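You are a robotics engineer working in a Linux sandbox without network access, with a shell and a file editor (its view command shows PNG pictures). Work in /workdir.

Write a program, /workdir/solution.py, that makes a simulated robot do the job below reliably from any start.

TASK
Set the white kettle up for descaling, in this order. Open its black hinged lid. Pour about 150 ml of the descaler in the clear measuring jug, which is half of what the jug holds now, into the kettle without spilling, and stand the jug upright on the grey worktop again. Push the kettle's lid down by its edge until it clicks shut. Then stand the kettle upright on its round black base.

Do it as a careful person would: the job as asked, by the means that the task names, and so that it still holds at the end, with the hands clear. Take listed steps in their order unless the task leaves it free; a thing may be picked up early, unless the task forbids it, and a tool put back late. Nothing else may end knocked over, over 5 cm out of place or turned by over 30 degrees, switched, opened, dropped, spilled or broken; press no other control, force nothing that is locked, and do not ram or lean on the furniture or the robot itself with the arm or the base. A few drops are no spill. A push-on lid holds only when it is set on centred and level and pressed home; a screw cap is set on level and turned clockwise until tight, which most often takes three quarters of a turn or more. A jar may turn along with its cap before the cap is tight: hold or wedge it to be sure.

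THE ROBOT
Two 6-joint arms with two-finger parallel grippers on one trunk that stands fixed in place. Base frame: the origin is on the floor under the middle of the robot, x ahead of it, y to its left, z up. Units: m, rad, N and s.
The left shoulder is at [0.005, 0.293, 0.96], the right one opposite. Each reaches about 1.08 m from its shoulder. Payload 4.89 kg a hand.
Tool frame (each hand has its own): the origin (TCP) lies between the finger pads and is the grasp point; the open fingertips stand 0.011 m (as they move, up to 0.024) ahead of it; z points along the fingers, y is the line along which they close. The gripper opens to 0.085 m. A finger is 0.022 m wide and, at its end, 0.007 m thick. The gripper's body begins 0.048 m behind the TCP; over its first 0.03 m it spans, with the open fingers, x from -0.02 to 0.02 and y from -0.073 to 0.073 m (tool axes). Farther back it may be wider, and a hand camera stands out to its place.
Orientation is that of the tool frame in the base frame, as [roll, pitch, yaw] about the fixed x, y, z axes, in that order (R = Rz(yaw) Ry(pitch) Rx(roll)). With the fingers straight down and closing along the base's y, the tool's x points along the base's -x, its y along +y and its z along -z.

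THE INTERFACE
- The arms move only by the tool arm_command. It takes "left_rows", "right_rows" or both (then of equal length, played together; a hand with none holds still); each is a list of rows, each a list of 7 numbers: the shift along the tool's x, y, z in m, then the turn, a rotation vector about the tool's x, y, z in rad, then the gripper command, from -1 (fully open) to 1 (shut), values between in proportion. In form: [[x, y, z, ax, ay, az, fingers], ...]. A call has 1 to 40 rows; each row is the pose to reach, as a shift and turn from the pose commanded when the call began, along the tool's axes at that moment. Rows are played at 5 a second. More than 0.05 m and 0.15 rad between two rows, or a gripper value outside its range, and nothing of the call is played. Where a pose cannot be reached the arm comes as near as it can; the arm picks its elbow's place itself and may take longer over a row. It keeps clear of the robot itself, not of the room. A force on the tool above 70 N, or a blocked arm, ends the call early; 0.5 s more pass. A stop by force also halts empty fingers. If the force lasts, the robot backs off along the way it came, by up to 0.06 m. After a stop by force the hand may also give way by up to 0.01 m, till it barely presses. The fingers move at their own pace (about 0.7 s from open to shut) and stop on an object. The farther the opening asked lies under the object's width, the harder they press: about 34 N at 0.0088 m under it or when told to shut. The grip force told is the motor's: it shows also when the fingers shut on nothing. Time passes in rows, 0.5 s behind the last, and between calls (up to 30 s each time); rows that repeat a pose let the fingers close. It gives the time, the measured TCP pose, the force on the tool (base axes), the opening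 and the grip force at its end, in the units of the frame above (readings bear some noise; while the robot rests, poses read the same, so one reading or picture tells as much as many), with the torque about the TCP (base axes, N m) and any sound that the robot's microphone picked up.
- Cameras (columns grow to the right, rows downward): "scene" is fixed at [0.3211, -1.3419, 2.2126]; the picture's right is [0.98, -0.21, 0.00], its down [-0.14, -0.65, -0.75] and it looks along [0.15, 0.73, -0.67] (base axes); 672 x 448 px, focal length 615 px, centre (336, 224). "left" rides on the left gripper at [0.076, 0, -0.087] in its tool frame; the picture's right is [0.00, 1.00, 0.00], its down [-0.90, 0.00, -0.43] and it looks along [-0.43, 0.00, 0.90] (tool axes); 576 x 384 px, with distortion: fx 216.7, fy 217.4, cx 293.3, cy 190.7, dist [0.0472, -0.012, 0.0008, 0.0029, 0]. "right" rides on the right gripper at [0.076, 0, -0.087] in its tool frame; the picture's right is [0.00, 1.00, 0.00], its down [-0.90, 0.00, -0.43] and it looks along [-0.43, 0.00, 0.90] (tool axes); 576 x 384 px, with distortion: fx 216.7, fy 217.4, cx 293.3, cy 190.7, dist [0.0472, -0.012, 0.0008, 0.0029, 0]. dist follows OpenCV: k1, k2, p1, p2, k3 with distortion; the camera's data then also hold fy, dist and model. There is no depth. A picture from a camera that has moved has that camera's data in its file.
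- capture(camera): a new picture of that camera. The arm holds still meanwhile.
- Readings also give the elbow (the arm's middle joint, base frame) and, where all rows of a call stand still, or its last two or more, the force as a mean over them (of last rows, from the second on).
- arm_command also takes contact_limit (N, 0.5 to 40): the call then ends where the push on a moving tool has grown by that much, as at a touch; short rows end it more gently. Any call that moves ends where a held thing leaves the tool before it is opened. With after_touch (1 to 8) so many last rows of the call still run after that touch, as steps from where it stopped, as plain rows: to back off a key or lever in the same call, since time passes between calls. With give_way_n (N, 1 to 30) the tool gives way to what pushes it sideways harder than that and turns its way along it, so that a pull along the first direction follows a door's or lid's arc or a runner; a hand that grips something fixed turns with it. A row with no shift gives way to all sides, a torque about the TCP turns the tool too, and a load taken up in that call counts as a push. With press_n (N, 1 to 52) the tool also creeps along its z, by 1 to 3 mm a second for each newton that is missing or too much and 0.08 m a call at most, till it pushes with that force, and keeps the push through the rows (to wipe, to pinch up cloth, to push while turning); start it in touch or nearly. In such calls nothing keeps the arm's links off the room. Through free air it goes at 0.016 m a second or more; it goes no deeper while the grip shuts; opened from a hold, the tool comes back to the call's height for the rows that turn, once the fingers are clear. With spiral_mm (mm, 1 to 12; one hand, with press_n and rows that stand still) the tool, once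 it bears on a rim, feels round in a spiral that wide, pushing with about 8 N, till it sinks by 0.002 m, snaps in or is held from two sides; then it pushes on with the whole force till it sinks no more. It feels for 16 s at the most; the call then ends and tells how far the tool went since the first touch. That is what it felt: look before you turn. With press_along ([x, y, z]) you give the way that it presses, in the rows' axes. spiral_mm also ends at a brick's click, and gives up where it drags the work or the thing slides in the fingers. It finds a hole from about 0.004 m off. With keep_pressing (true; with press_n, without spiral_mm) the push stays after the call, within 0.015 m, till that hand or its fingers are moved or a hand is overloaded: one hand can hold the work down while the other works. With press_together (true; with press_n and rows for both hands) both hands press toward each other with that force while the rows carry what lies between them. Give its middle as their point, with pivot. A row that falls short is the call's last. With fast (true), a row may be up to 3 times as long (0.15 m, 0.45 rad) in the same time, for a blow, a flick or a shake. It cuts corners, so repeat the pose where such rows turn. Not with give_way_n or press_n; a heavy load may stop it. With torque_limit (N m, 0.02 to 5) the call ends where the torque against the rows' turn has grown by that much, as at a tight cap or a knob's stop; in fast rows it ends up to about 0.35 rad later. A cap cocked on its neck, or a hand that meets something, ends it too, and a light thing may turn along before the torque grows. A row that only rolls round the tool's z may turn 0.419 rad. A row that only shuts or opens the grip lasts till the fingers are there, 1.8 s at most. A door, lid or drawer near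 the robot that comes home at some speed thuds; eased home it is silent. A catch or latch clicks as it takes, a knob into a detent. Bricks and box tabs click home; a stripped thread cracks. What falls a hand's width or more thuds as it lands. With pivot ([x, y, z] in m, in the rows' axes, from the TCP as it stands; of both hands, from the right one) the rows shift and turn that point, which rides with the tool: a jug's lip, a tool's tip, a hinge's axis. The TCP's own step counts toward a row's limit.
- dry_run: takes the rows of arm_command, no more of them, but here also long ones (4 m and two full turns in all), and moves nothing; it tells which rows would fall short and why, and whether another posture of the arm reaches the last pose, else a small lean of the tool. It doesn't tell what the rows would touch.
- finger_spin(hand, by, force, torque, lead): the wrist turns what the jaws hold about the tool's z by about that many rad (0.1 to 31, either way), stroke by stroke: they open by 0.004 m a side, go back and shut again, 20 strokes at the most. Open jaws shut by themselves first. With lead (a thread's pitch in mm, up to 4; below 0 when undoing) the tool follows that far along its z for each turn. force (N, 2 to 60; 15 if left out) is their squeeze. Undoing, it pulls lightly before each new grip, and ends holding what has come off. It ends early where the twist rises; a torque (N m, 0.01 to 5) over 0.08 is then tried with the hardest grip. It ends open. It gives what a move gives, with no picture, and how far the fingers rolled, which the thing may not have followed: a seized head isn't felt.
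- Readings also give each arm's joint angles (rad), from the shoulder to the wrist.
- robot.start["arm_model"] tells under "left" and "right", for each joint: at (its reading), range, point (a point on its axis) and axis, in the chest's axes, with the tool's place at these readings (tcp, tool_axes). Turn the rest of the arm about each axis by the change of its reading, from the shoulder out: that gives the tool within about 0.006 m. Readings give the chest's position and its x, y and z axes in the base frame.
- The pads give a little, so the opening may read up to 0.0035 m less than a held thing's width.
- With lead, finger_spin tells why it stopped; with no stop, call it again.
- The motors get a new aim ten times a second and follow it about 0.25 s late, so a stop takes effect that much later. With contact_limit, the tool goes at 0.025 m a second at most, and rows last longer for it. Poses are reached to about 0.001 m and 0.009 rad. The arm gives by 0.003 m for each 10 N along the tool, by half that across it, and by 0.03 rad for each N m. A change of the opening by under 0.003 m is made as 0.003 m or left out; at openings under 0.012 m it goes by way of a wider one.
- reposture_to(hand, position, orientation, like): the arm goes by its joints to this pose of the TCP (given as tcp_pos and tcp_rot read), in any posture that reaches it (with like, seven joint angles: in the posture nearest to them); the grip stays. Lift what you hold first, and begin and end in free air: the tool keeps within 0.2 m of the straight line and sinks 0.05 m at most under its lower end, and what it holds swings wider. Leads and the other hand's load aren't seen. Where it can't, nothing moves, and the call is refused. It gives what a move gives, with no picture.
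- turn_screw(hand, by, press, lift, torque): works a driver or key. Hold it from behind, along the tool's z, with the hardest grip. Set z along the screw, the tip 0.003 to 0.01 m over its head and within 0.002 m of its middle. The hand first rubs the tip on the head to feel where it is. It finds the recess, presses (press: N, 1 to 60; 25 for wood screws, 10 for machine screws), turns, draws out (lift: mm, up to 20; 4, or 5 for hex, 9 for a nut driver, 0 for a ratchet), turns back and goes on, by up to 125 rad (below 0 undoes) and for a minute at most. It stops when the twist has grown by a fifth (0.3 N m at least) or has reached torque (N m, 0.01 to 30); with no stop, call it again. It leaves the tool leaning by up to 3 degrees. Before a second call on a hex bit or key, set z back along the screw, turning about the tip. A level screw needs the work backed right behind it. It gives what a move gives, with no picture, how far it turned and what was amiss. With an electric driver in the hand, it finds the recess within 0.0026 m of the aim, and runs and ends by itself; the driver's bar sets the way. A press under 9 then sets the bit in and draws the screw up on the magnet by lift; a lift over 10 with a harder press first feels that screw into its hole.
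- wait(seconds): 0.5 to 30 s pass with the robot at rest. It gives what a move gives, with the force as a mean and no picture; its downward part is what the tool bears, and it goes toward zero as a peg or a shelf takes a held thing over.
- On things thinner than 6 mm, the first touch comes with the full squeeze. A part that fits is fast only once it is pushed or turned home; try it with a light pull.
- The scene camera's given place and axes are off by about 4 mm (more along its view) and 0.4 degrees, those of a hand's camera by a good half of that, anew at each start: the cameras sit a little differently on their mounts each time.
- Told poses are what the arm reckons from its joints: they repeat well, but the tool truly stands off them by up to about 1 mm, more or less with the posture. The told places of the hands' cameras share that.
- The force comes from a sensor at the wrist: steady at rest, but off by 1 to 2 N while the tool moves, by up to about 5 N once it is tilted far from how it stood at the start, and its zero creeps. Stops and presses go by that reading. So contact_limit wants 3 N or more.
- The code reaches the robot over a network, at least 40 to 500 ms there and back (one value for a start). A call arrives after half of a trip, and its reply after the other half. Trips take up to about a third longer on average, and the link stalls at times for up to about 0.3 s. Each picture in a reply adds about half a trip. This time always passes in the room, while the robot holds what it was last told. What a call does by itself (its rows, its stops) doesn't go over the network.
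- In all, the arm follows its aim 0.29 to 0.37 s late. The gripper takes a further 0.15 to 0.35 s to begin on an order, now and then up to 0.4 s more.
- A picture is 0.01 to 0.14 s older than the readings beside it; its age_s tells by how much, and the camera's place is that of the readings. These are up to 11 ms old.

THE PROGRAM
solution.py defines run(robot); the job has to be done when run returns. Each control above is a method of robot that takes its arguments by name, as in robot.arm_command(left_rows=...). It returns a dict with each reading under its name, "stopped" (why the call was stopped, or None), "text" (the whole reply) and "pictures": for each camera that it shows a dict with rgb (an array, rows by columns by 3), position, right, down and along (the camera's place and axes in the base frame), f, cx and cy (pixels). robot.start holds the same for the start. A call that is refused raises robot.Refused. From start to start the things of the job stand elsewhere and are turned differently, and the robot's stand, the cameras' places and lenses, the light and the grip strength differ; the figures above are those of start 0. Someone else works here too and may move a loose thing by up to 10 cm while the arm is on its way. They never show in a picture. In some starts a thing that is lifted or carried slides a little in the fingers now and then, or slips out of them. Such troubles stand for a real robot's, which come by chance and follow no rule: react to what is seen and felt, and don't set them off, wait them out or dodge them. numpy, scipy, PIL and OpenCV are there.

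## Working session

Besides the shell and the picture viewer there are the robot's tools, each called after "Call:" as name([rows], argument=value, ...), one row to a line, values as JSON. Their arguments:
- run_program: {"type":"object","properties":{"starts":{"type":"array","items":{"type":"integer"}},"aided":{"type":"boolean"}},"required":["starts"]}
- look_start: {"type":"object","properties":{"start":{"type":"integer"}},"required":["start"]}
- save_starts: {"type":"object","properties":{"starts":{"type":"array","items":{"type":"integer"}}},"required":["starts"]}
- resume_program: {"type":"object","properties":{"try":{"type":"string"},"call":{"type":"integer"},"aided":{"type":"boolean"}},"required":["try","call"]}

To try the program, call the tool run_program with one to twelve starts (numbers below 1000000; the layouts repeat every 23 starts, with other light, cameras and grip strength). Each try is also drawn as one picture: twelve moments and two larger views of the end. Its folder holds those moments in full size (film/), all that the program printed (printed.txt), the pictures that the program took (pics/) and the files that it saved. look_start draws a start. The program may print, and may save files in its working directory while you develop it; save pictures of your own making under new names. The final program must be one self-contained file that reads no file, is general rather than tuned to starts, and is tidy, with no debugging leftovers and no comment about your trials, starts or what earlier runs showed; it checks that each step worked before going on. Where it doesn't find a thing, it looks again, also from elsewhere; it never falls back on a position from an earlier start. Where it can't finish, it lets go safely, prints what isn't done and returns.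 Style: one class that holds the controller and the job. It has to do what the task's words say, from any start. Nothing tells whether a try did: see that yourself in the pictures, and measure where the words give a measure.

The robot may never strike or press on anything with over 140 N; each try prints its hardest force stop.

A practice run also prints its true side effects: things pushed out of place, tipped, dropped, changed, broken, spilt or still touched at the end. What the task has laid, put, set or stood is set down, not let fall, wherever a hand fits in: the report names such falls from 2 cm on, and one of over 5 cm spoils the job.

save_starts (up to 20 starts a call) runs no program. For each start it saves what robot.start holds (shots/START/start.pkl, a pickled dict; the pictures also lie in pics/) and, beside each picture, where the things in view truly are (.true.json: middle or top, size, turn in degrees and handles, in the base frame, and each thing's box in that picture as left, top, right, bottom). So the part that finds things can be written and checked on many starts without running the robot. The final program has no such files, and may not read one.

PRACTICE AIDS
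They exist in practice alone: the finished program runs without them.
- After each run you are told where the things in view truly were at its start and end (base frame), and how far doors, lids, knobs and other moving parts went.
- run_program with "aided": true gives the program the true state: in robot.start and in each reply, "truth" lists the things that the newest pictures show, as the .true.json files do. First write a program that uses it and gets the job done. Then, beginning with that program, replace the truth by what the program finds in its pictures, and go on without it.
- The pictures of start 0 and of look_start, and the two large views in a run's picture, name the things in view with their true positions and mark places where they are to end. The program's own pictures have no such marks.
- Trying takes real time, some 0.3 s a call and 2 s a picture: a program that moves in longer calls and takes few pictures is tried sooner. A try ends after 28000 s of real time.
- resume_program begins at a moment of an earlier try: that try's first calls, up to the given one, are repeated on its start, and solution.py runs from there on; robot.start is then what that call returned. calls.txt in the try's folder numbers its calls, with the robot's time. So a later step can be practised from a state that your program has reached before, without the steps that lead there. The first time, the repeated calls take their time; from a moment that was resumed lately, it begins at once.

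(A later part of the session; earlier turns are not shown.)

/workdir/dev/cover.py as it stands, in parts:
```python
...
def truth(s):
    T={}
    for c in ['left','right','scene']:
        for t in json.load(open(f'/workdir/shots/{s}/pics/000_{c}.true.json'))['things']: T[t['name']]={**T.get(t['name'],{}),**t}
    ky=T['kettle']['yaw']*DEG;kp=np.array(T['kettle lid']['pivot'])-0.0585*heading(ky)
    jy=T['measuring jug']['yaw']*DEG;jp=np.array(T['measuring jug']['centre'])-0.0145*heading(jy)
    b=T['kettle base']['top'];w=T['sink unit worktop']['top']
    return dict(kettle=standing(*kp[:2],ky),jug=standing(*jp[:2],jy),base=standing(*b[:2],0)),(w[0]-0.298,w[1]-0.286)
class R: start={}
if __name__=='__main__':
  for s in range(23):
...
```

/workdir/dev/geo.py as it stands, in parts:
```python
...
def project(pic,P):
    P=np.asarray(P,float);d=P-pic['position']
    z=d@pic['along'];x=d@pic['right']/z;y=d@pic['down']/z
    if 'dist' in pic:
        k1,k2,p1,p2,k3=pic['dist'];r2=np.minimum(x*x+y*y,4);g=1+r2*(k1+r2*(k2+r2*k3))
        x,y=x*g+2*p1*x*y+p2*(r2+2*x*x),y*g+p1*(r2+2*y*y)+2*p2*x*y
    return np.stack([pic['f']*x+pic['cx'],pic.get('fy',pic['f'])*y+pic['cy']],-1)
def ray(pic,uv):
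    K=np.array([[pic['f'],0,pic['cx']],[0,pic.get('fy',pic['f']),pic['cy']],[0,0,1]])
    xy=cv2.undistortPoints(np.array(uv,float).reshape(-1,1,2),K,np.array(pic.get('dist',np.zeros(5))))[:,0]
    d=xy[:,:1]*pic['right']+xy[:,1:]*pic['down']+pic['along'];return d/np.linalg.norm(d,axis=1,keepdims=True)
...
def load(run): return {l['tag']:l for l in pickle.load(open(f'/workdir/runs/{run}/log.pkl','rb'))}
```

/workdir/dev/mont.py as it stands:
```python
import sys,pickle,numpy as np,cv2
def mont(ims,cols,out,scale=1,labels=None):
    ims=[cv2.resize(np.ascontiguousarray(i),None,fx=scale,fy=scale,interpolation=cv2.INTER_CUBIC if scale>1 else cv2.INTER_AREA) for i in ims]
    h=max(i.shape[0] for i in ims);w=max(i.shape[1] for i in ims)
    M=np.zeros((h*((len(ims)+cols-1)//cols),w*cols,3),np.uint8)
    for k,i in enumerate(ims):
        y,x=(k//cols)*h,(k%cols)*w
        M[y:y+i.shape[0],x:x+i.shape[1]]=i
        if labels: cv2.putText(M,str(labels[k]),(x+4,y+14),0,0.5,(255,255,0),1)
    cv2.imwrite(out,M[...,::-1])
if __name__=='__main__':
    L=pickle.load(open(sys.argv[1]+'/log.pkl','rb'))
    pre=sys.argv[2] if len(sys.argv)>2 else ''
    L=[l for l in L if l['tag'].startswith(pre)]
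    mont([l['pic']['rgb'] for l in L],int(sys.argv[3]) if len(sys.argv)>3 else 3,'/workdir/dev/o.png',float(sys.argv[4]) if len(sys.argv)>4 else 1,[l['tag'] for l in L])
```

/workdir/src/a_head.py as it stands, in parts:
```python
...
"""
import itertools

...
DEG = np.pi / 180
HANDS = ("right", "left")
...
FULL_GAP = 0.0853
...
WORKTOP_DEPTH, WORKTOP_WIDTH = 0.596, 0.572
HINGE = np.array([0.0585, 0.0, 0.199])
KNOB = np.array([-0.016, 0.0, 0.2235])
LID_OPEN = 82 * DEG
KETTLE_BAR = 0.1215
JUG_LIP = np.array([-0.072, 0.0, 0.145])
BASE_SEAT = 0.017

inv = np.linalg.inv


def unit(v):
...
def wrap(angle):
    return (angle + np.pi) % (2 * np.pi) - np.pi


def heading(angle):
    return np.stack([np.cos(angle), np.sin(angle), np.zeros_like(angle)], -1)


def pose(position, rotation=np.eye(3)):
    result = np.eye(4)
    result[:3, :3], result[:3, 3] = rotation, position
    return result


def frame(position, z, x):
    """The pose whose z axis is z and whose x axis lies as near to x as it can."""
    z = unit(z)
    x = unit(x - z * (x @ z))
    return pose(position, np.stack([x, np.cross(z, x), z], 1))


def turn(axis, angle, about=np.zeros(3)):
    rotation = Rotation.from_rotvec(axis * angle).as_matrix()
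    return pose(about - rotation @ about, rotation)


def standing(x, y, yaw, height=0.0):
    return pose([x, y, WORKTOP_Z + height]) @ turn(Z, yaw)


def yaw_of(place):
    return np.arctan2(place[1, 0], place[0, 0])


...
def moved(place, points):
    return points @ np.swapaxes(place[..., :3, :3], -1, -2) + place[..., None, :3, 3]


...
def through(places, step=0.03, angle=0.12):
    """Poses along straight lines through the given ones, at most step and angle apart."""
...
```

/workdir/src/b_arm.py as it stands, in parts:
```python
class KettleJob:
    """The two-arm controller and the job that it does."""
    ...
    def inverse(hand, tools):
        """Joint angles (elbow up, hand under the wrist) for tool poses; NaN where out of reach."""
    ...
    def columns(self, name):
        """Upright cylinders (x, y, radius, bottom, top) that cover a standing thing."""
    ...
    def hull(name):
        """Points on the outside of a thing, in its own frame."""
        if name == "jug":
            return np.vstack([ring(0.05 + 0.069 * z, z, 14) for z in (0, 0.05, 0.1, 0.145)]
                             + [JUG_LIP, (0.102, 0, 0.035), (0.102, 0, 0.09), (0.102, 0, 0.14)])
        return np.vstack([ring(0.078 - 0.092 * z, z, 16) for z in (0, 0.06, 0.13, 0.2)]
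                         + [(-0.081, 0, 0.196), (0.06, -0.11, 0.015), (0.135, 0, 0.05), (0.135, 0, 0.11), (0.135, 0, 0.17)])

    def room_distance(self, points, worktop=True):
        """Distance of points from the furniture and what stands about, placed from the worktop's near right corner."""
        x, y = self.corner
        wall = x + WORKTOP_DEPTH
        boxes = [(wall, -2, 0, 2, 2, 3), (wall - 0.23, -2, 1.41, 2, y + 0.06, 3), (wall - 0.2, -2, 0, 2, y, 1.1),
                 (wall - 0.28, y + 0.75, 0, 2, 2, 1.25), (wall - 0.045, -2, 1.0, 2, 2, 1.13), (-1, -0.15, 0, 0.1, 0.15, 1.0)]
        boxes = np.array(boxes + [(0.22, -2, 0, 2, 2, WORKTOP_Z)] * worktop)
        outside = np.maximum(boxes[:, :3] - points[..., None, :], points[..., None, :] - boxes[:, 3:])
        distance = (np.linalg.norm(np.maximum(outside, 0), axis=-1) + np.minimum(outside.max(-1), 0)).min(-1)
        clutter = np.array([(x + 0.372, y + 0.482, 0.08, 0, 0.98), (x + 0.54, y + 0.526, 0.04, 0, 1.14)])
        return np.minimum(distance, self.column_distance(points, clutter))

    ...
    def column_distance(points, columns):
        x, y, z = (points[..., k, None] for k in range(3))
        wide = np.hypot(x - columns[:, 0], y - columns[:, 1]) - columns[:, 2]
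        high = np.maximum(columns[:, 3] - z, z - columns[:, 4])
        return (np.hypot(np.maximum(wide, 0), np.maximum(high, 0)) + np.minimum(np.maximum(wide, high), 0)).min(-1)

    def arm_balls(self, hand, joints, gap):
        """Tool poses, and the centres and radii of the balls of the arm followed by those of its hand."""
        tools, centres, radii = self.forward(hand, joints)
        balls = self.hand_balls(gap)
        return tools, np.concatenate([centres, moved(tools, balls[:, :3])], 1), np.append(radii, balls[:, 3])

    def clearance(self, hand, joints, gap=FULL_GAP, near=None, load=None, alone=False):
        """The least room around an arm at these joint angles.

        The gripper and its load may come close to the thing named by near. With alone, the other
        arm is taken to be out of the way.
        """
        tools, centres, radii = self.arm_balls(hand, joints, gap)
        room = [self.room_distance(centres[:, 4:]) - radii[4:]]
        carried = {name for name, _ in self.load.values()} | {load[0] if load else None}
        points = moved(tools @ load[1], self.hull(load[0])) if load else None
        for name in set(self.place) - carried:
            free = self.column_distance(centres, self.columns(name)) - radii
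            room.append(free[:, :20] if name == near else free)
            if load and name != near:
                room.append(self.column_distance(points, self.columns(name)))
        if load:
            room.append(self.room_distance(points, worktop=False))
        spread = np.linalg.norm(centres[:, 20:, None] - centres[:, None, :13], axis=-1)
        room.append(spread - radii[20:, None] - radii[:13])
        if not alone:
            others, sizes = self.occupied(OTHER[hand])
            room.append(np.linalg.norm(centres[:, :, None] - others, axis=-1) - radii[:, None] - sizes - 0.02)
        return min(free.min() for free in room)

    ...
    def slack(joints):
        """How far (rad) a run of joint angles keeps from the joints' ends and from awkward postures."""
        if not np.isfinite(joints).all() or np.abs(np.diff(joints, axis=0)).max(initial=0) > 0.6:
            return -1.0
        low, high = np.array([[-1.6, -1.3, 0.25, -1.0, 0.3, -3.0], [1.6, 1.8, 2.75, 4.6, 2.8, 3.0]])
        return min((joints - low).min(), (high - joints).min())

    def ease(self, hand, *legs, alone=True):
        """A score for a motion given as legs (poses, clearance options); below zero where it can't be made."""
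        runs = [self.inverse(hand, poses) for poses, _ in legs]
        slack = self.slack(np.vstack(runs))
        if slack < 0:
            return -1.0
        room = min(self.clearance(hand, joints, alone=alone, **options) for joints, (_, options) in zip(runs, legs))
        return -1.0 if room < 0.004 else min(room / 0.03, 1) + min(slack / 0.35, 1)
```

```bash
cd /workdir; python3 - <<'E'
import re
b=open('src/b_arm.py').read()
b=b.replace('''        wall = x + WORKTOP_DEPTH
''','''        wall = max(x + WORKTOP_DEPTH, self.place["base"][0, 3] + 0.108 if "base" in self.place else 0)
''')
b=b.replace('''(wall - 0.28, y + 0.75, 0, 2, 2, 1.25), (wall - 0.045, -2, 1.0, 2, 2, 1.13), (-1''','''(wall - 0.28, y + 0.75, 0, 2, 2, 1.25), (-1''')
b=b.replace('''(x + 0.54, y + 0.526, 0.04, 0, 1.14)])''','''(x + 0.54, y + 0.526, 0.04, 0, 1.14),
                            (wall, y + 0.321, 0.035, 1.02, 1.12)])''')
b=b.replace('''[(-0.081, 0, 0.196), (0.06, -0.11, 0.015), (0.135, 0, 0.05), (0.135, 0, 0.11), (0.135, 0, 0.17)])''','''[(-0.081, 0, 0.196), (0.048, -0.124, 0.02), (0.079, -0.107, 0.02)]
                         + [(0.137, y, z) for y in (-0.012, 0.012) for z in (0.05, 0.11, 0.17)])''')
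b=b.replace("[[-1.6, -1.3, 0.25, -1.0, 0.3, -3.0], [1.6, 1.8, 2.75, 4.6, 2.8, 3.0]]","[[-1.6, -1.3, 0.25, -1.0, 0.2, -3.0], [1.6, 1.8, 2.75, 4.6, 2.9, 3.0]]")
b=b.replace('''    def clearance(self, hand, joints, gap=FULL_GAP, near=None, load=None, alone=False):''','''    @contextlib.contextmanager
    def supposing(self, lid=None, **places):
        """Lets plans be tried with the lid or things placed otherwise."""
        kept = self.place, self.lid
        self.place, self.lid = {**self.place, **places}, self.lid if lid is None else lid
        yield
        self.place, self.lid = kept

    def clearance(self, hand, joints, gap=FULL_GAP, near=None, load=None, alone=False):''')
b=b[:b.index("    def ease(")]+'''    def ease(self, hand, poses, alone=True, **options):
        """A score from 0 to 2 for the room and reach along these tool poses; -1 where they can't be made."""
        joints = self.inverse(hand, np.asarray(poses))
        slack = self.slack(joints)
        room = self.clearance(hand, joints, alone=alone, **options) if slack >= 0 else 0
        return -1.0 if room < 0.004 else 2 * min(room / 0.025, slack / 0.25, 1)

'''
open('src/b_arm.py','w').write(b)
a=open('src/a_head.py').read().replace("import itertools","import contextlib\nimport itertools");open('src/a_head.py','w').write(a)
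E
cat > src/d_plan.py <<'E'
    # ---- Plans: each gives a score, below zero where there is no way, and the choices that earn it ----

    @staticmethod
    def best(options):
        """The (score, choice) with the highest score."""
        return max(options, key=lambda option: option[0], default=(-1.0, None))

    @staticmethod
    def less(score, cost):
        return score if score < 0 else max(score - cost, 0.0)

    def knob_poses(self, grip):
        """Poses to come in on the lid's knob, to swing it open about the hinge, and to draw back."""
        swing = np.array([self.place["kettle"] @ turn(Y, angle, HINGE) @ grip for angle in np.linspace(0, LID_OPEN - DEG, 24)])
        return through([swing[0] @ BACK, swing[0]], 0.015), swing, through([swing[-1], swing[-1] @ BACK], 0.015)

    def plan_opening(self):
        """The hand and its grip on the knob."""
        options = []
        for bearing, lean in [(0, 20), (0, 35), (45, 35), (-45, 35), (80, 35), (-80, 35)]:
            cost = abs(bearing) / 150 + (lean - 20) / 50
            for hand, flip in itertools.product(HANDS, (-1, 1)):
                slant = turn(Z, bearing * DEG, KNOB) @ turn(Y, -lean * DEG, KNOB)
                grip = pose(0.002 * Z) @ slant @ frame(KNOB + (0.0075 + lean / 6000) * Z, -Z, flip * X)
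                ease = self.ease(hand, np.vstack(self.knob_poses(grip)), gap=0.06, near="kettle")
                options.append((self.less(ease, cost), (hand, grip)))
            if self.best(options)[0] >= 2 - cost:
                break
        return self.best(options)

    def push_poses(self, flip, lean):
        """Poses to come behind the open lid's edge, either side of the knob, to follow the edge down and to press it."""
        def at(angle):
            edge = HINGE + turn(Y, angle)[:3, :3] @ [-0.094, 0, 0.005]
            tool = turn(Y, -15 * DEG + (lean + 15 * DEG) * angle / LID_OPEN) @ frame(np.zeros(3), -Z, flip * X)
            return self.place["kettle"] @ pose(edge + 0.011 * flip * tool[:3, 0] - 0.02 * tool[:3, 2]) @ tool
        arc = np.array([at(angle) for angle in np.linspace(LID_OPEN, 7 * DEG, 20)])
        behind = pose(0.022 * self.place["kettle"][:3, 0]) @ arc[0]
        return through([pose(0.04 * Z) @ behind, behind, arc[0]], 0.015), arc, through([arc[-1], at(-5 * DEG)], 0.004)

    def plan_shutting(self):
        """The hand, its flip and its lean behind the lid."""
        return self.best((self.less(self.ease(hand, np.vstack(self.push_poses(flip, lean * DEG)), gap=0.04, near="kettle"),
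                                    abs(lean - 10) / 100), (hand, flip, lean * DEG))
                         for hand, flip, lean in itertools.product(HANDS, (-1, 1), (10, -15)))

    def pouring(self, side, tilt):
        """The jug's pose at a tilt, pouring into the kettle from the given compass side."""
        reach = np.interp(tilt / DEG, [0, 42], [0.115, 0.015])
        height = np.interp(tilt / DEG, [42, 68], [0.255, 0.23])
        x, y = self.place["kettle"][:2, 3]
        return standing(x, y, side) @ pose([reach, 0, height]) @ turn(Y, -tilt) @ pose(-JUG_LIP)

    def round_kettle(self, start, goal, bulge, extra_turn):
        """Upright poses of a carried thing from start to goal, on a curve round the kettle."""
        centre = self.place["kettle"][:3, 3] * [1, 1, 0]
        a, b, share = start[:3, 3] - centre, goal[:3, 3] - centre, np.linspace(0, 1, 17)
        bearing = np.arctan2(a[1], a[0])
        bearings = bearing + share * wrap(np.arctan2(b[1], b[0]) - bearing)
        radii = np.hypot(*a[:2]) * (1 - share) + np.hypot(*b[:2]) * share + bulge * np.sin(np.pi * share)
        points = centre + heading(bearings) * radii[:, None] + np.outer(a[2] * (1 - share) + b[2] * share, Z)
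        yaws = yaw_of(start) + share * (wrap(yaw_of(goal) - yaw_of(start)) + extra_turn)
        return np.array([pose(point) @ turn(Z, yaw) for point, yaw in zip(points, yaws)])

    def plan_jug_carry(self, hand, grip, start, goal):
        """The jug's poses between two places in the air."""
        long_way = -2 * np.pi * np.sign(wrap(yaw_of(goal) - yaw_of(start)))
        options = []
        for extra_turn, bulge in itertools.product((0, long_way), (0, 0.05, 0.1)):
            path = self.round_kettle(start, goal, bulge, extra_turn)
            ease = self.ease(hand, path @ grip, gap=0.05, load=("jug", inv(grip)))
            options.append((self.less(ease, bulge + 0.05 * abs(extra_turn)), path))
            if ease > 1.8:
                break
        return self.best(options)

    def plan_pouring_side(self, hand, grip, start):
        """The side of the kettle from which the jug, now in the air at start, is poured."""
        spout, options, found = yaw_of(self.place["kettle"]) + np.pi, [], (-1.0, None)
        for side in spout + np.arange(-105, 106, 15) * DEG:
            poses = [self.pouring(side, tilt) @ grip for tilt in np.linspace(0, 74 * DEG, 12)]
            ease = self.ease(hand, poses, gap=0.05, near="kettle", load=("jug", inv(grip)))
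            cost = 0.5 * np.linalg.norm(self.pouring(side, 0)[:2, 3] - start[:2, 3]) + 0.1 * abs(side - spout)
            options.append((self.less(ease, cost), ease, cost, side))
        for hope, ease, cost, side in sorted(options, reverse=True):
            if hope > found[0]:
                carry, _ = self.plan_jug_carry(hand, grip, start, self.pouring(side, 0))
                found = self.best([found, (self.less(min(ease, carry), cost), side)])
        return found

    def plan_pouring(self):
        """The hand and its grip on the jug: one finger inside the back wall, the other outside the handle."""
        jug, options = self.place["jug"], []
        for hand, flip in itertools.product(HANDS, (1, -1)):
            grip = frame(np.array([0.08, 0, 0.12]), -Z, flip * Y)
            ease = self.ease(hand, through([jug @ grip, JUG_LIFT @ jug @ grip]), gap=0.07, near="jug")
            if ease > self.best(options)[0]:
                options.append((min(ease, self.plan_pouring_side(hand, grip, JUG_LIFT @ jug)[0]), (hand, grip)))
        return self.best(options)

    def kettle_path(self, start, spin):
        """Poses of the kettle from where it is, low over the worktop, to above its base, turned by spin."""
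        a, b = start[:2, 3], self.place["base"][:2, 3]
        return np.array([standing(*(a + (b - a) * share), yaw_of(start) + spin * min(1, 1.25 * share), KETTLE_LIFT)
                         for share in np.linspace(0, 1, 11)])

    def plan_kettle_spin(self, hand, grip, start):
        """The turn with which the kettle in this grip is carried to its base."""
        found = -1.0, None
        for spin in sorted(np.arange(-160, 161, 20) * DEG, key=abs):
            cost = 0.15 * abs(spin)
            if 2 - cost > found[0]:
                path = self.kettle_path(start, spin)
                ease = self.ease(hand, path @ grip, gap=0.045, near="base", load=("kettle", inv(grip)))
                if ease - cost > found[0]:
                    seated = pose((BASE_SEAT - KETTLE_LIFT) * Z) @ path[-1]
                    with self.supposing(kettle=seated):
                        leave = self.ease(hand, through([seated @ grip, seated @ grip @ BACK]), gap=0.064, near="kettle")
                    found = self.best([found, (self.less(min(ease, leave), cost), spin)])
        return found

    def plan_carrying(self):
        """The hand and its grip on the kettle: jaws rolled across the handle's bar, so that their edges take the weight."""
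        kettle, options = self.place["kettle"], []
        for slant, hand, way, flip in itertools.product(SLANTS, HANDS, (1, -1), (1, -1)):
            along, up = way * Y * np.cos(slant) - Z * np.sin(slant), Z * np.cos(slant) + way * Y * np.sin(slant)
            grip = frame(np.array([KETTLE_BAR, 0, 0.12]) + 0.003 * along, along, flip * (up * np.cos(JAW_ROLL) + X * np.sin(JAW_ROLL)))
            ease = self.ease(hand, through([kettle @ grip @ BACK, kettle @ grip]), gap=0.064, near="kettle")
            if ease > self.best(options)[0]:
                options.append((min(ease, self.plan_kettle_spin(hand, grip, kettle)[0]), (hand, grip)))
        return self.best(options)

    def plan_sliding(self, path):
        """The hand and its grip on the handle's top with which the kettle is slid along these poses."""
        options = []
        for hand, flip in itertools.product(HANDS, (1,) if self.lid else (1, -1)):
            bar = np.array([0.098, 0, 0.185])
            grip = turn(Y, 30 * DEG if self.lid else 10 * DEG, bar) @ frame(bar, -Z, flip * X)
            ease = self.ease(hand, path @ grip, gap=0.05, near="base", load=("kettle", inv(grip)))
            for end in path[0], path[-1]:
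                with self.supposing(kettle=end):
                    ease = ease if ease < 0 else min(ease, self.ease(hand, [end @ grip @ BACK], gap=0.05, near="kettle"))
            options.append((ease, (hand, grip)))
        return self.best(options)

    def plan_shift(self, steps):
        """Poses along which to slide the kettle so that the steps, given as (plan, lid angle), become easy."""
        kettle, (x, y) = self.place["kettle"], self.corner

        def rate(place, bar):
            score = 2.0
            for plan, lid in steps:
                if score > bar:
                    with self.supposing(kettle=place, lid=lid):
                        score = min(score, plan()[0])
            return score

        found = rate(kettle, -1), None
        shifts = [np.zeros(3)] + [length * heading(bearing * DEG) for length in (0.05, 0.1) for bearing in range(0, 360, 60)]
        moves = [(0.2 + 0.12 * abs(spin) + 3 * np.linalg.norm(shift), spin, tuple(shift))
                 for spin in np.arange(-180, 181, 20) * DEG for shift in shifts]
        for cost, spin, shift in sorted(moves)[1:]:
            goal = kettle[:3, 3] + shift
            if found[0] > 0.9 or found[0] > 2 - cost:
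                break
            if any(shift) and not (goal[0] > x + 0.08 and goal[1] > y + 0.08 and np.linalg.norm(goal - self.place["base"][:3, 3]) > 0.23):
                continue
            path = np.array([pose(share * np.array(shift)) @ kettle @ turn(Z, share * spin) for share in np.linspace(0, 1, 13)])
            slide = self.plan_sliding(path)[0]
            if slide >= 0:
                found = self.best([found, (self.less(min(slide + 1, rate(path[-1], max(found[0], 0) + cost)), cost), path)])
        return found

E
python3 - <<'E'
a=open('/workdir/src/a_head.py').read()
a=a.replace("BASE_SEAT = 0.017\n","BASE_SEAT = 0.017\nKETTLE_LIFT = 0.045\nJAW_ROLL = 28 * DEG\nSLANTS = (30 * DEG,)\n")
a+='''BACK = pose(-0.075 * Z)
JUG_LIFT = pose(0.11 * Z)


'''
open('/workdir/src/a_head.py','w').write(a)
c=open('/workdir/dev/cover.py').read()
c=c[:c.index("if __name__")]+'''def plans(j): return [(j.plan_opening,0.),(j.plan_shutting,LID_OPEN),(j.plan_carrying,0.),(j.plan_pouring,LID_OPEN)]
def summary(j):
    out=[]
    for p,l in plans(j):
        with j.supposing(lid=l): sc,ch=p()
        out.append('%s %4.1f%s'%(p.__name__[5:9],sc,ch[0][0] if sc>=0 else '-'))
    return ' '.join(out)
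if __name__=='__main__':
  for s in range(23):
    j=KettleJob(R);j.place,j.corner=truth(s);t=time.time()
    line='%2d ky %4d jy %4d '%(s,yaw_of(j.place['kettle'])/DEG,yaw_of(j.place['jug'])/DEG)+summary(j)
    sc,path=j.plan_shift(plans(j))
    if path is not None:
        d=path[-1][:2,3]-path[0][:2,3];j.place['kettle']=path[-1];line+=' -> ky %4d d %s %.1f '%(yaw_of(path[-1])/DEG,np.round(d,2),sc)+summary(j)
    print(line,'%.1fs'%(time.time()-t),flush=True)
'''
open('/workdir/dev/cover.py','w').write(c)
E
python3 dev/cover.py
```

```text
 0 ky  -73 jy   87 open  2.0r shut  2.0r carr  1.9r pour  0.3l -> ky  -73 d [-0.03  0.04] 1.2 open  2.0r shut  2.0r carr  1.9r pour  1.5l 1.0s
 1 ky  -22 jy  -71 open  1.2r shut  2.0r carr  1.9l pour  1.8r 0.4s
 2 ky   95 jy -113 open  2.0r shut  2.0r carr  1.9l pour  1.7r 0.4s
 3 ky -106 jy  -89 open  2.0r shut  2.0r carr  1.9r pour  1.9r 0.4s
 4 ky    9 jy    3 open -1.0- shut  2.0r carr  1.7r pour  1.8l -> ky   28 d [0. 0.] 1.2 open  1.4l shut  2.0r carr  1.7r pour  1.8l 0.6s
 5 ky -171 jy  109 open  2.0r shut  2.0r carr  1.9r pour  1.8r 0.3s
 6 ky    5 jy  -75 open -1.0- shut  1.8r carr  0.9r pour  1.8r -> ky  -54 d [0. 0.] 1.1 open  1.4r shut  2.0r carr  1.7r pour  1.9r 0.9s
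 7 ky   99 jy  116 open  2.0r shut  2.0r carr  1.9l pour  0.6l -> ky   79 d [0. 0.] 1.1 open  1.7r shut  2.0r carr  1.8l pour  1.3l 0.6s
 8 ky -147 jy   96 open  2.0r shut  2.0r carr  2.0r pour  1.7r 0.3s
 9 ky  -83 jy  -76 open  2.0r shut  2.0r carr  0.8r pour  1.6r -> ky -102 d [0. 0.] 1.4 open  2.0r shut  2.0r carr  1.8r pour  1.6r 0.7s
10 ky   58 jy  159 open  1.4l shut  2.0r carr  1.2r pour  1.7r 0.3s
11 ky  -33 jy   99 open  1.4r shut  2.0r carr -1.0- pour  0.1l -> ky  -53 d [0. 0.] 0.0 open  2.0r shut  2.0r carr  0.1r pour  0.3l 16.1s
12 ky  172 jy  154 open  2.0r shut  2.0r carr  2.0r pour  0.4r -> ky  152 d [0. 0.] 1.3 open  2.0r shut  2.0r carr  2.0r pour  1.5l 0.6s
13 ky   -1 jy  -23 open -1.0- shut  2.0r carr  1.8r pour  1.8l -> ky  -20 d [0. 0.] 0.9 open  1.2r shut  2.0r carr  1.8r pour  1.7l 0.8s
14 ky -133 jy -147 open  2.0r shut  2.0r carr  2.0r pour  1.9r 0.5s
15 ky -113 jy  -72 open  2.0r shut  2.0r carr  2.0r pour  1.7r 0.5s
16 ky   97 jy  -86 open  1.9r shut  2.0r carr -1.0- pour -1.0- -> ky   56 d [0. 0.] 1.1 open  1.4l shut  2.0r carr  1.5r pour  1.7r 0.7s
17 ky  118 jy   86 open  2.0r shut  2.0r carr  1.2r pour  1.2r 0.4s
18 ky   -4 jy  142 open -1.0- shut  2.0r carr  1.8r pour  1.8r 0.6s
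19 ky -121 jy   56 open  2.0r shut  2.0r carr  1.8r pour  1.9r 0.3s
20 ky  -81 jy  -96 open  2.0r shut  2.0r carr  1.9r pour  1.9r 0.3s
21 ky  -45 jy   92 open  1.4r shut  2.0r carr  1.7r pour  2.0r 0.4s
22 ky   62 jy  151 open  1.4l shut  2.0r carr  1.3l pour  1.3l 0.3s
```

```bash
cd /workdir/dev; cat > diag.py <<'E'
from cover import *
from collections import Counter
np.set_printoptions(precision=2,suppress=True,linewidth=200)
class D(KettleJob):
    why=Counter()
    def ease(s,hand,poses,alone=True,**o):
        e=KettleJob.ease(s,hand,poses,alone,**o)
        if e<1.0:
            J=s.inverse(hand,np.asarray(poses))
            if not np.isfinite(J).all(): w='reach'
            elif np.abs(np.diff(J,axis=0)).max(initial=0)>0.6: w='jump%d'%np.abs(np.diff(J,axis=0)).max(0).argmax()
            elif s.slack(J)<0.125:
                low, high = np.array([[-1.6, -1.3, 0.25, -1.0, 0.2, -3.0], [1.6, 1.8, 2.75, 4.6, 2.9, 3.0]]);w='lim%d'%np.minimum(J-low,high-J).min(0).argmin()
            else:
                w='';m=0.0125
                tools,c,r=s.arm_balls(hand,J,o['gap']);d=(s.room_distance(c)-r).min(0);d[:4]=1
                if d.min()<m: w+='room%d '%d.argmin()
                ld=o.get('load')
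                for n in s.place:
                    if ld and n==ld[0]: continue
                    d=(s.column_distance(c,s.columns(n))-r).min(0)
                    if n==o.get('near'): d=d[:20]
                    if d.min()<m: w+='%s%d '%(n,d.argmin())
                    if ld and n!=o.get('near') and s.column_distance(moved(tools@ld[1],s.hull(ld[0])),s.columns(n)).min()<m: w+='load-'+n+' '
                if ld and s.room_distance(moved(tools@ld[1],s.hull(ld[0])),False).min()<m: w+='load-room '
                w=w or 'self'
            s.why[hand[0]+str(len(poses))+':'+w]+=1
        else: s.why[hand[0]+str(len(poses))+':ok']+=1
        return e
if __name__=='__main__':
  for s,what in[(18,'l'),(11,'p'),(11,'k'),(0,'p'),(7,'p'),(9,'k')]:
    j=D(R);j.place,j.corner=truth(s);D.why.clear()
    if what=='o': j.plan_opening()
    if what=='l': j.plan_sliding(np.array([j.place['kettle']@turn(Z,-a*DEG) for a in range(0,60,5)]))
    if what=='s': j.lid=1.4;j.plan_shutting()
    if what=='p': j.lid=1.4;j.plan_pouring()
    if what=='k': j.plan_carrying()
    print(s,what,dict(D.why))
E
python3 diag.py
```

```text
18 l {'r12:lim5': 1, 'r1:lim5': 1, 'r12:ok': 1, 'r1:room17 ': 1, 'l12:reach': 2}
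11 p {'r5:reach': 2, 'l5:ok': 1, 'l12:lim4': 1, 'l12:self': 1, 'l12:reach': 10, 'l12:jump5': 3, 'l17:ok': 1, 'l5:lim5': 1}
11 k {'r4:ok': 3, 'r11:room24 load-room ': 1, 'r11:jump5': 13, 'r11:room28 load-room ': 1, 'r11:reach': 34, 'r11:room29 load-room ': 3, 'r11:room21 load-room ': 4, 'r11:room20 load-room ': 2, 'r11:jump3': 5, 'r4:self': 1, 'r11:lim5': 1, 'r11:room30 load-room ': 1, 'r11:room33 load-room ': 1, 'r11:load-room ': 2, 'l4:reach': 2, 'l4:ok': 2, 'l11:reach': 22, 'l11:lim5': 1, 'l11:jump5': 5, 'l11:lim2': 1, 'l11:room20 load-room ': 1, 'l11:load-room ': 2, 'l11:jug15 load-room ': 1, 'l11:jump3': 1}
0 p {'r5:lim2': 2, 'l5:ok': 1, 'l12:reach': 11, 'l12:lim4': 2, 'l12:self': 1, 'l12:lim5': 1, 'l17:ok': 1, 'l5:lim5': 1}
7 p {'r5:reach': 2, 'l5:ok': 2, 'l12:reach': 26, 'l12:jump5': 1, 'l12:lim4': 2, 'l17:ok': 3, 'l17:reach': 3, 'l12:lim2': 1, 'l17:lim2': 3, 'l17:jump5': 3}
9 k {'r4:lim2': 2, 'r11:room26 ': 1, 'r11:ok': 4, 'r4:ok': 3, 'r11:lim5': 1, 'r11:jump5': 8, 'r11:self': 1, 'r11:reach': 23, 'r11:lim2': 1, 'r4:reach': 1, 'r11:room19 ': 1, 'r4:room33 ': 2, 'r11:jump3': 3, 'l4:kettle13 ': 2, 'l4:reach': 2}
```

```bash
cd /workdir/dev; python3 - <<'E'
from geo import *
np.set_printoptions(precision=3,suppress=True)
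d=pickle.load(open('../shots/0/start.pkl','rb'))['pictures']['scene']
L=load('005_start0')
def tri(obs):
    A=np.zeros((3,3));b=np.zeros(3)
    for p,uv in obs:
        r=ray(p,[uv])[0];M=np.eye(3)-np.outer(r,r);A+=M;b+=M@np.array(p['position'])
    x=np.linalg.solve(A,b);return x,[np.round(project(p,x)-uv,1) for p,uv in obs]
p1=L['ket-163_35']['pic'];p2=L['ket-163_15']['pic'];p3=L['jug87_25']['pic']
# cabinet's top corner nearest the worktop and the robot
print(tri([(d,(451,328)),(p1,((1478-1036)/0.9,(1108-1038)/0.9)),(p2,(443/0.9,(1508-1384)/0.9))]))
for z in(1.0,1.05,1.1): r=ray(d,[(451,328)])[0];print(z,d['position']+r*(z-d['position'][2])/r[2])
for uv in[(428,135),(470,130),(560,330)]:
  for z in(1.45,): r=ray(d,[uv])[0];print('shelf',uv,d['position']+r*(z-d['position'][2])/r[2])
E
```

```text
(array([ 0.838, -0.394,  1.004]), [array([  6.6, -20.4]), array([ 9.1, 25.2]), array([ 2. , -0.7])])
1.0 [ 0.801 -0.45   1.   ]
1.05 [ 0.781 -0.487  1.05 ]
1.1 [ 0.761 -0.524  1.1  ]
shelf (428, 135) [ 0.758 -0.256  1.45 ]
shelf (470, 130) [ 0.856 -0.256  1.45 ]
shelf (560, 330) [ 0.788 -0.82   1.45 ]
```

```bash
cd /workdir; python3 - <<'E'
b=open('src/b_arm.py').read()
b=b.replace("(wall - 0.23, -2, 1.41, 2, y + 0.06, 3), (wall - 0.2, -2, 0, 2, y, 1.1)","(wall - 0.21, -2, 1.42, 2, y + 0.06, 3), (wall - 0.2, -2, 0, 2, y - 0.07, 1.1)")
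open('src/b_arm.py','w').write(b)
p=open('src/d_plan.py').read()
p=p.replace("30 * DEG if self.lid else 10 * DEG","30 * DEG if self.lid else 0")
open('src/d_plan.py','w').write(p)
E
cat > dev/cover2.py <<'E'
from cover import *
rng=np.random.default_rng(int(sys.argv[1]))
def ok(j):
    x,y=j.corner
    for n,r in(('kettle',0.05),('jug',0.055),('base',0.08)):
        p=j.place[n][:3,3]
        if not(x+r<p[0]<x+0.596-0.09 and y+r<p[1]<y+0.572-r*0.8): return False
    K=moved(j.place['kettle'],j.hull('kettle'));J=moved(j.place['jug'],j.hull('jug'))
    return min(j.column_distance(J,j.columns('kettle')).min(),j.column_distance(K,j.columns('base')).min(),j.column_distance(J,j.columns('base')).min(),j.room_distance(J,False).min(),j.room_distance(K,False).min())>0.015
for s in range(23):
  for n in('kettle','jug'):
    for t in range(50):
        j=KettleJob(R);j.place,j.corner=truth(s);d=heading(rng.uniform(0,6.3))*rng.uniform(0.05,0.1);j.place[n]=pose(d)@j.place[n]
        if ok(j): break
    t=time.time();sc,path=j.plan_shift(plans(j))
    if sc<0.9:
        line='%2d %s %s ky %4d jy %4d '%(s,n,np.round(j.place[n][:2,3],2),yaw_of(j.place['kettle'])/DEG,yaw_of(j.place['jug'])/DEG)+summary(j)
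        if path is not None:
            d=path[-1][:2,3]-path[0][:2,3];j.place['kettle']=path[-1];line+=' -> ky %4d d %s %.1f '%(yaw_of(path[-1])/DEG,np.round(d,2),sc)+summary(j)
        print(line,'%.1fs'%(time.time()-t),flush=True)
E
cd dev; python3 cover.py | grep -- "->"; (python3 cover2.py 1 & python3 cover2.py 2; wait)
```

```text
 0 ky  -73 jy   87 open  2.0r shut  2.0r carr  2.0r pour  0.3l -> ky  -73 d [-0.03  0.04] 1.2 open  2.0r shut  2.0r carr  2.0r pour  1.5l 0.9s
 4 ky    9 jy    3 open -1.0- shut  2.0r carr  1.8r pour  1.8l -> ky   28 d [0. 0.] 1.2 open  1.4l shut  2.0r carr  1.7r pour  1.8l 0.5s
 6 ky    5 jy  -75 open -1.0- shut  1.8r carr  1.7r pour  1.8r -> ky  -54 d [0. 0.] 1.1 open  1.4r shut  2.0r carr  1.8r pour  1.9r 0.9s
 7 ky   99 jy  116 open  2.0r shut  2.0r carr  1.9l pour  0.6l -> ky   79 d [0. 0.] 1.1 open  1.7r shut  2.0r carr  1.8l pour  1.3l 0.6s
11 ky  -33 jy   99 open  1.4r shut  2.0r carr  1.7r pour  0.1l -> ky  -92 d [0.03 0.04] 1.0 open  2.0r shut  2.0r carr  1.7r pour  1.5l 3.4s
12 ky  172 jy  154 open  2.0r shut  2.0r carr  2.0r pour  0.4r -> ky  152 d [0. 0.] 1.3 open  2.0r shut  2.0r carr  2.0r pour  1.5l 0.5s
13 ky   -1 jy  -23 open -1.0- shut  2.0r carr  1.8r pour  1.8l -> ky  -20 d [0. 0.] 0.9 open  1.2r shut  2.0r carr  1.8r pour  1.7l 0.6s
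16 ky   97 jy  -86 open  1.9r shut  2.0r carr -1.0- pour -1.0- -> ky   56 d [0. 0.] 1.1 open  1.4l shut  2.0r carr  1.7r pour  1.7r 0.7s
18 ky   -4 jy  142 open -1.0- shut  2.0r carr  1.9r pour  1.8r -> ky  -44 d [0. 0.] 1.1 open  1.4r shut  2.0r carr  2.0r pour  1.9r 0.4s
11 kettle [ 0.42 -0.15] ky  -33 jy   99 open  1.4r shut  2.0r carr  1.7r pour -1.0- -> ky  -73 d [0.05 0.09] 0.3 open  2.0r shut  2.0r carr  1.0r pour  0.9l 10.2s
22 kettle [ 0.49 -0.2 ] ky   62 jy  151 open  1.4l shut  2.0r carr  1.7r pour -1.0- -> ky  121 d [0.05 0.09] 0.7 open  2.0r shut  2.0r carr  2.0r pour  1.3l 5.5s
```

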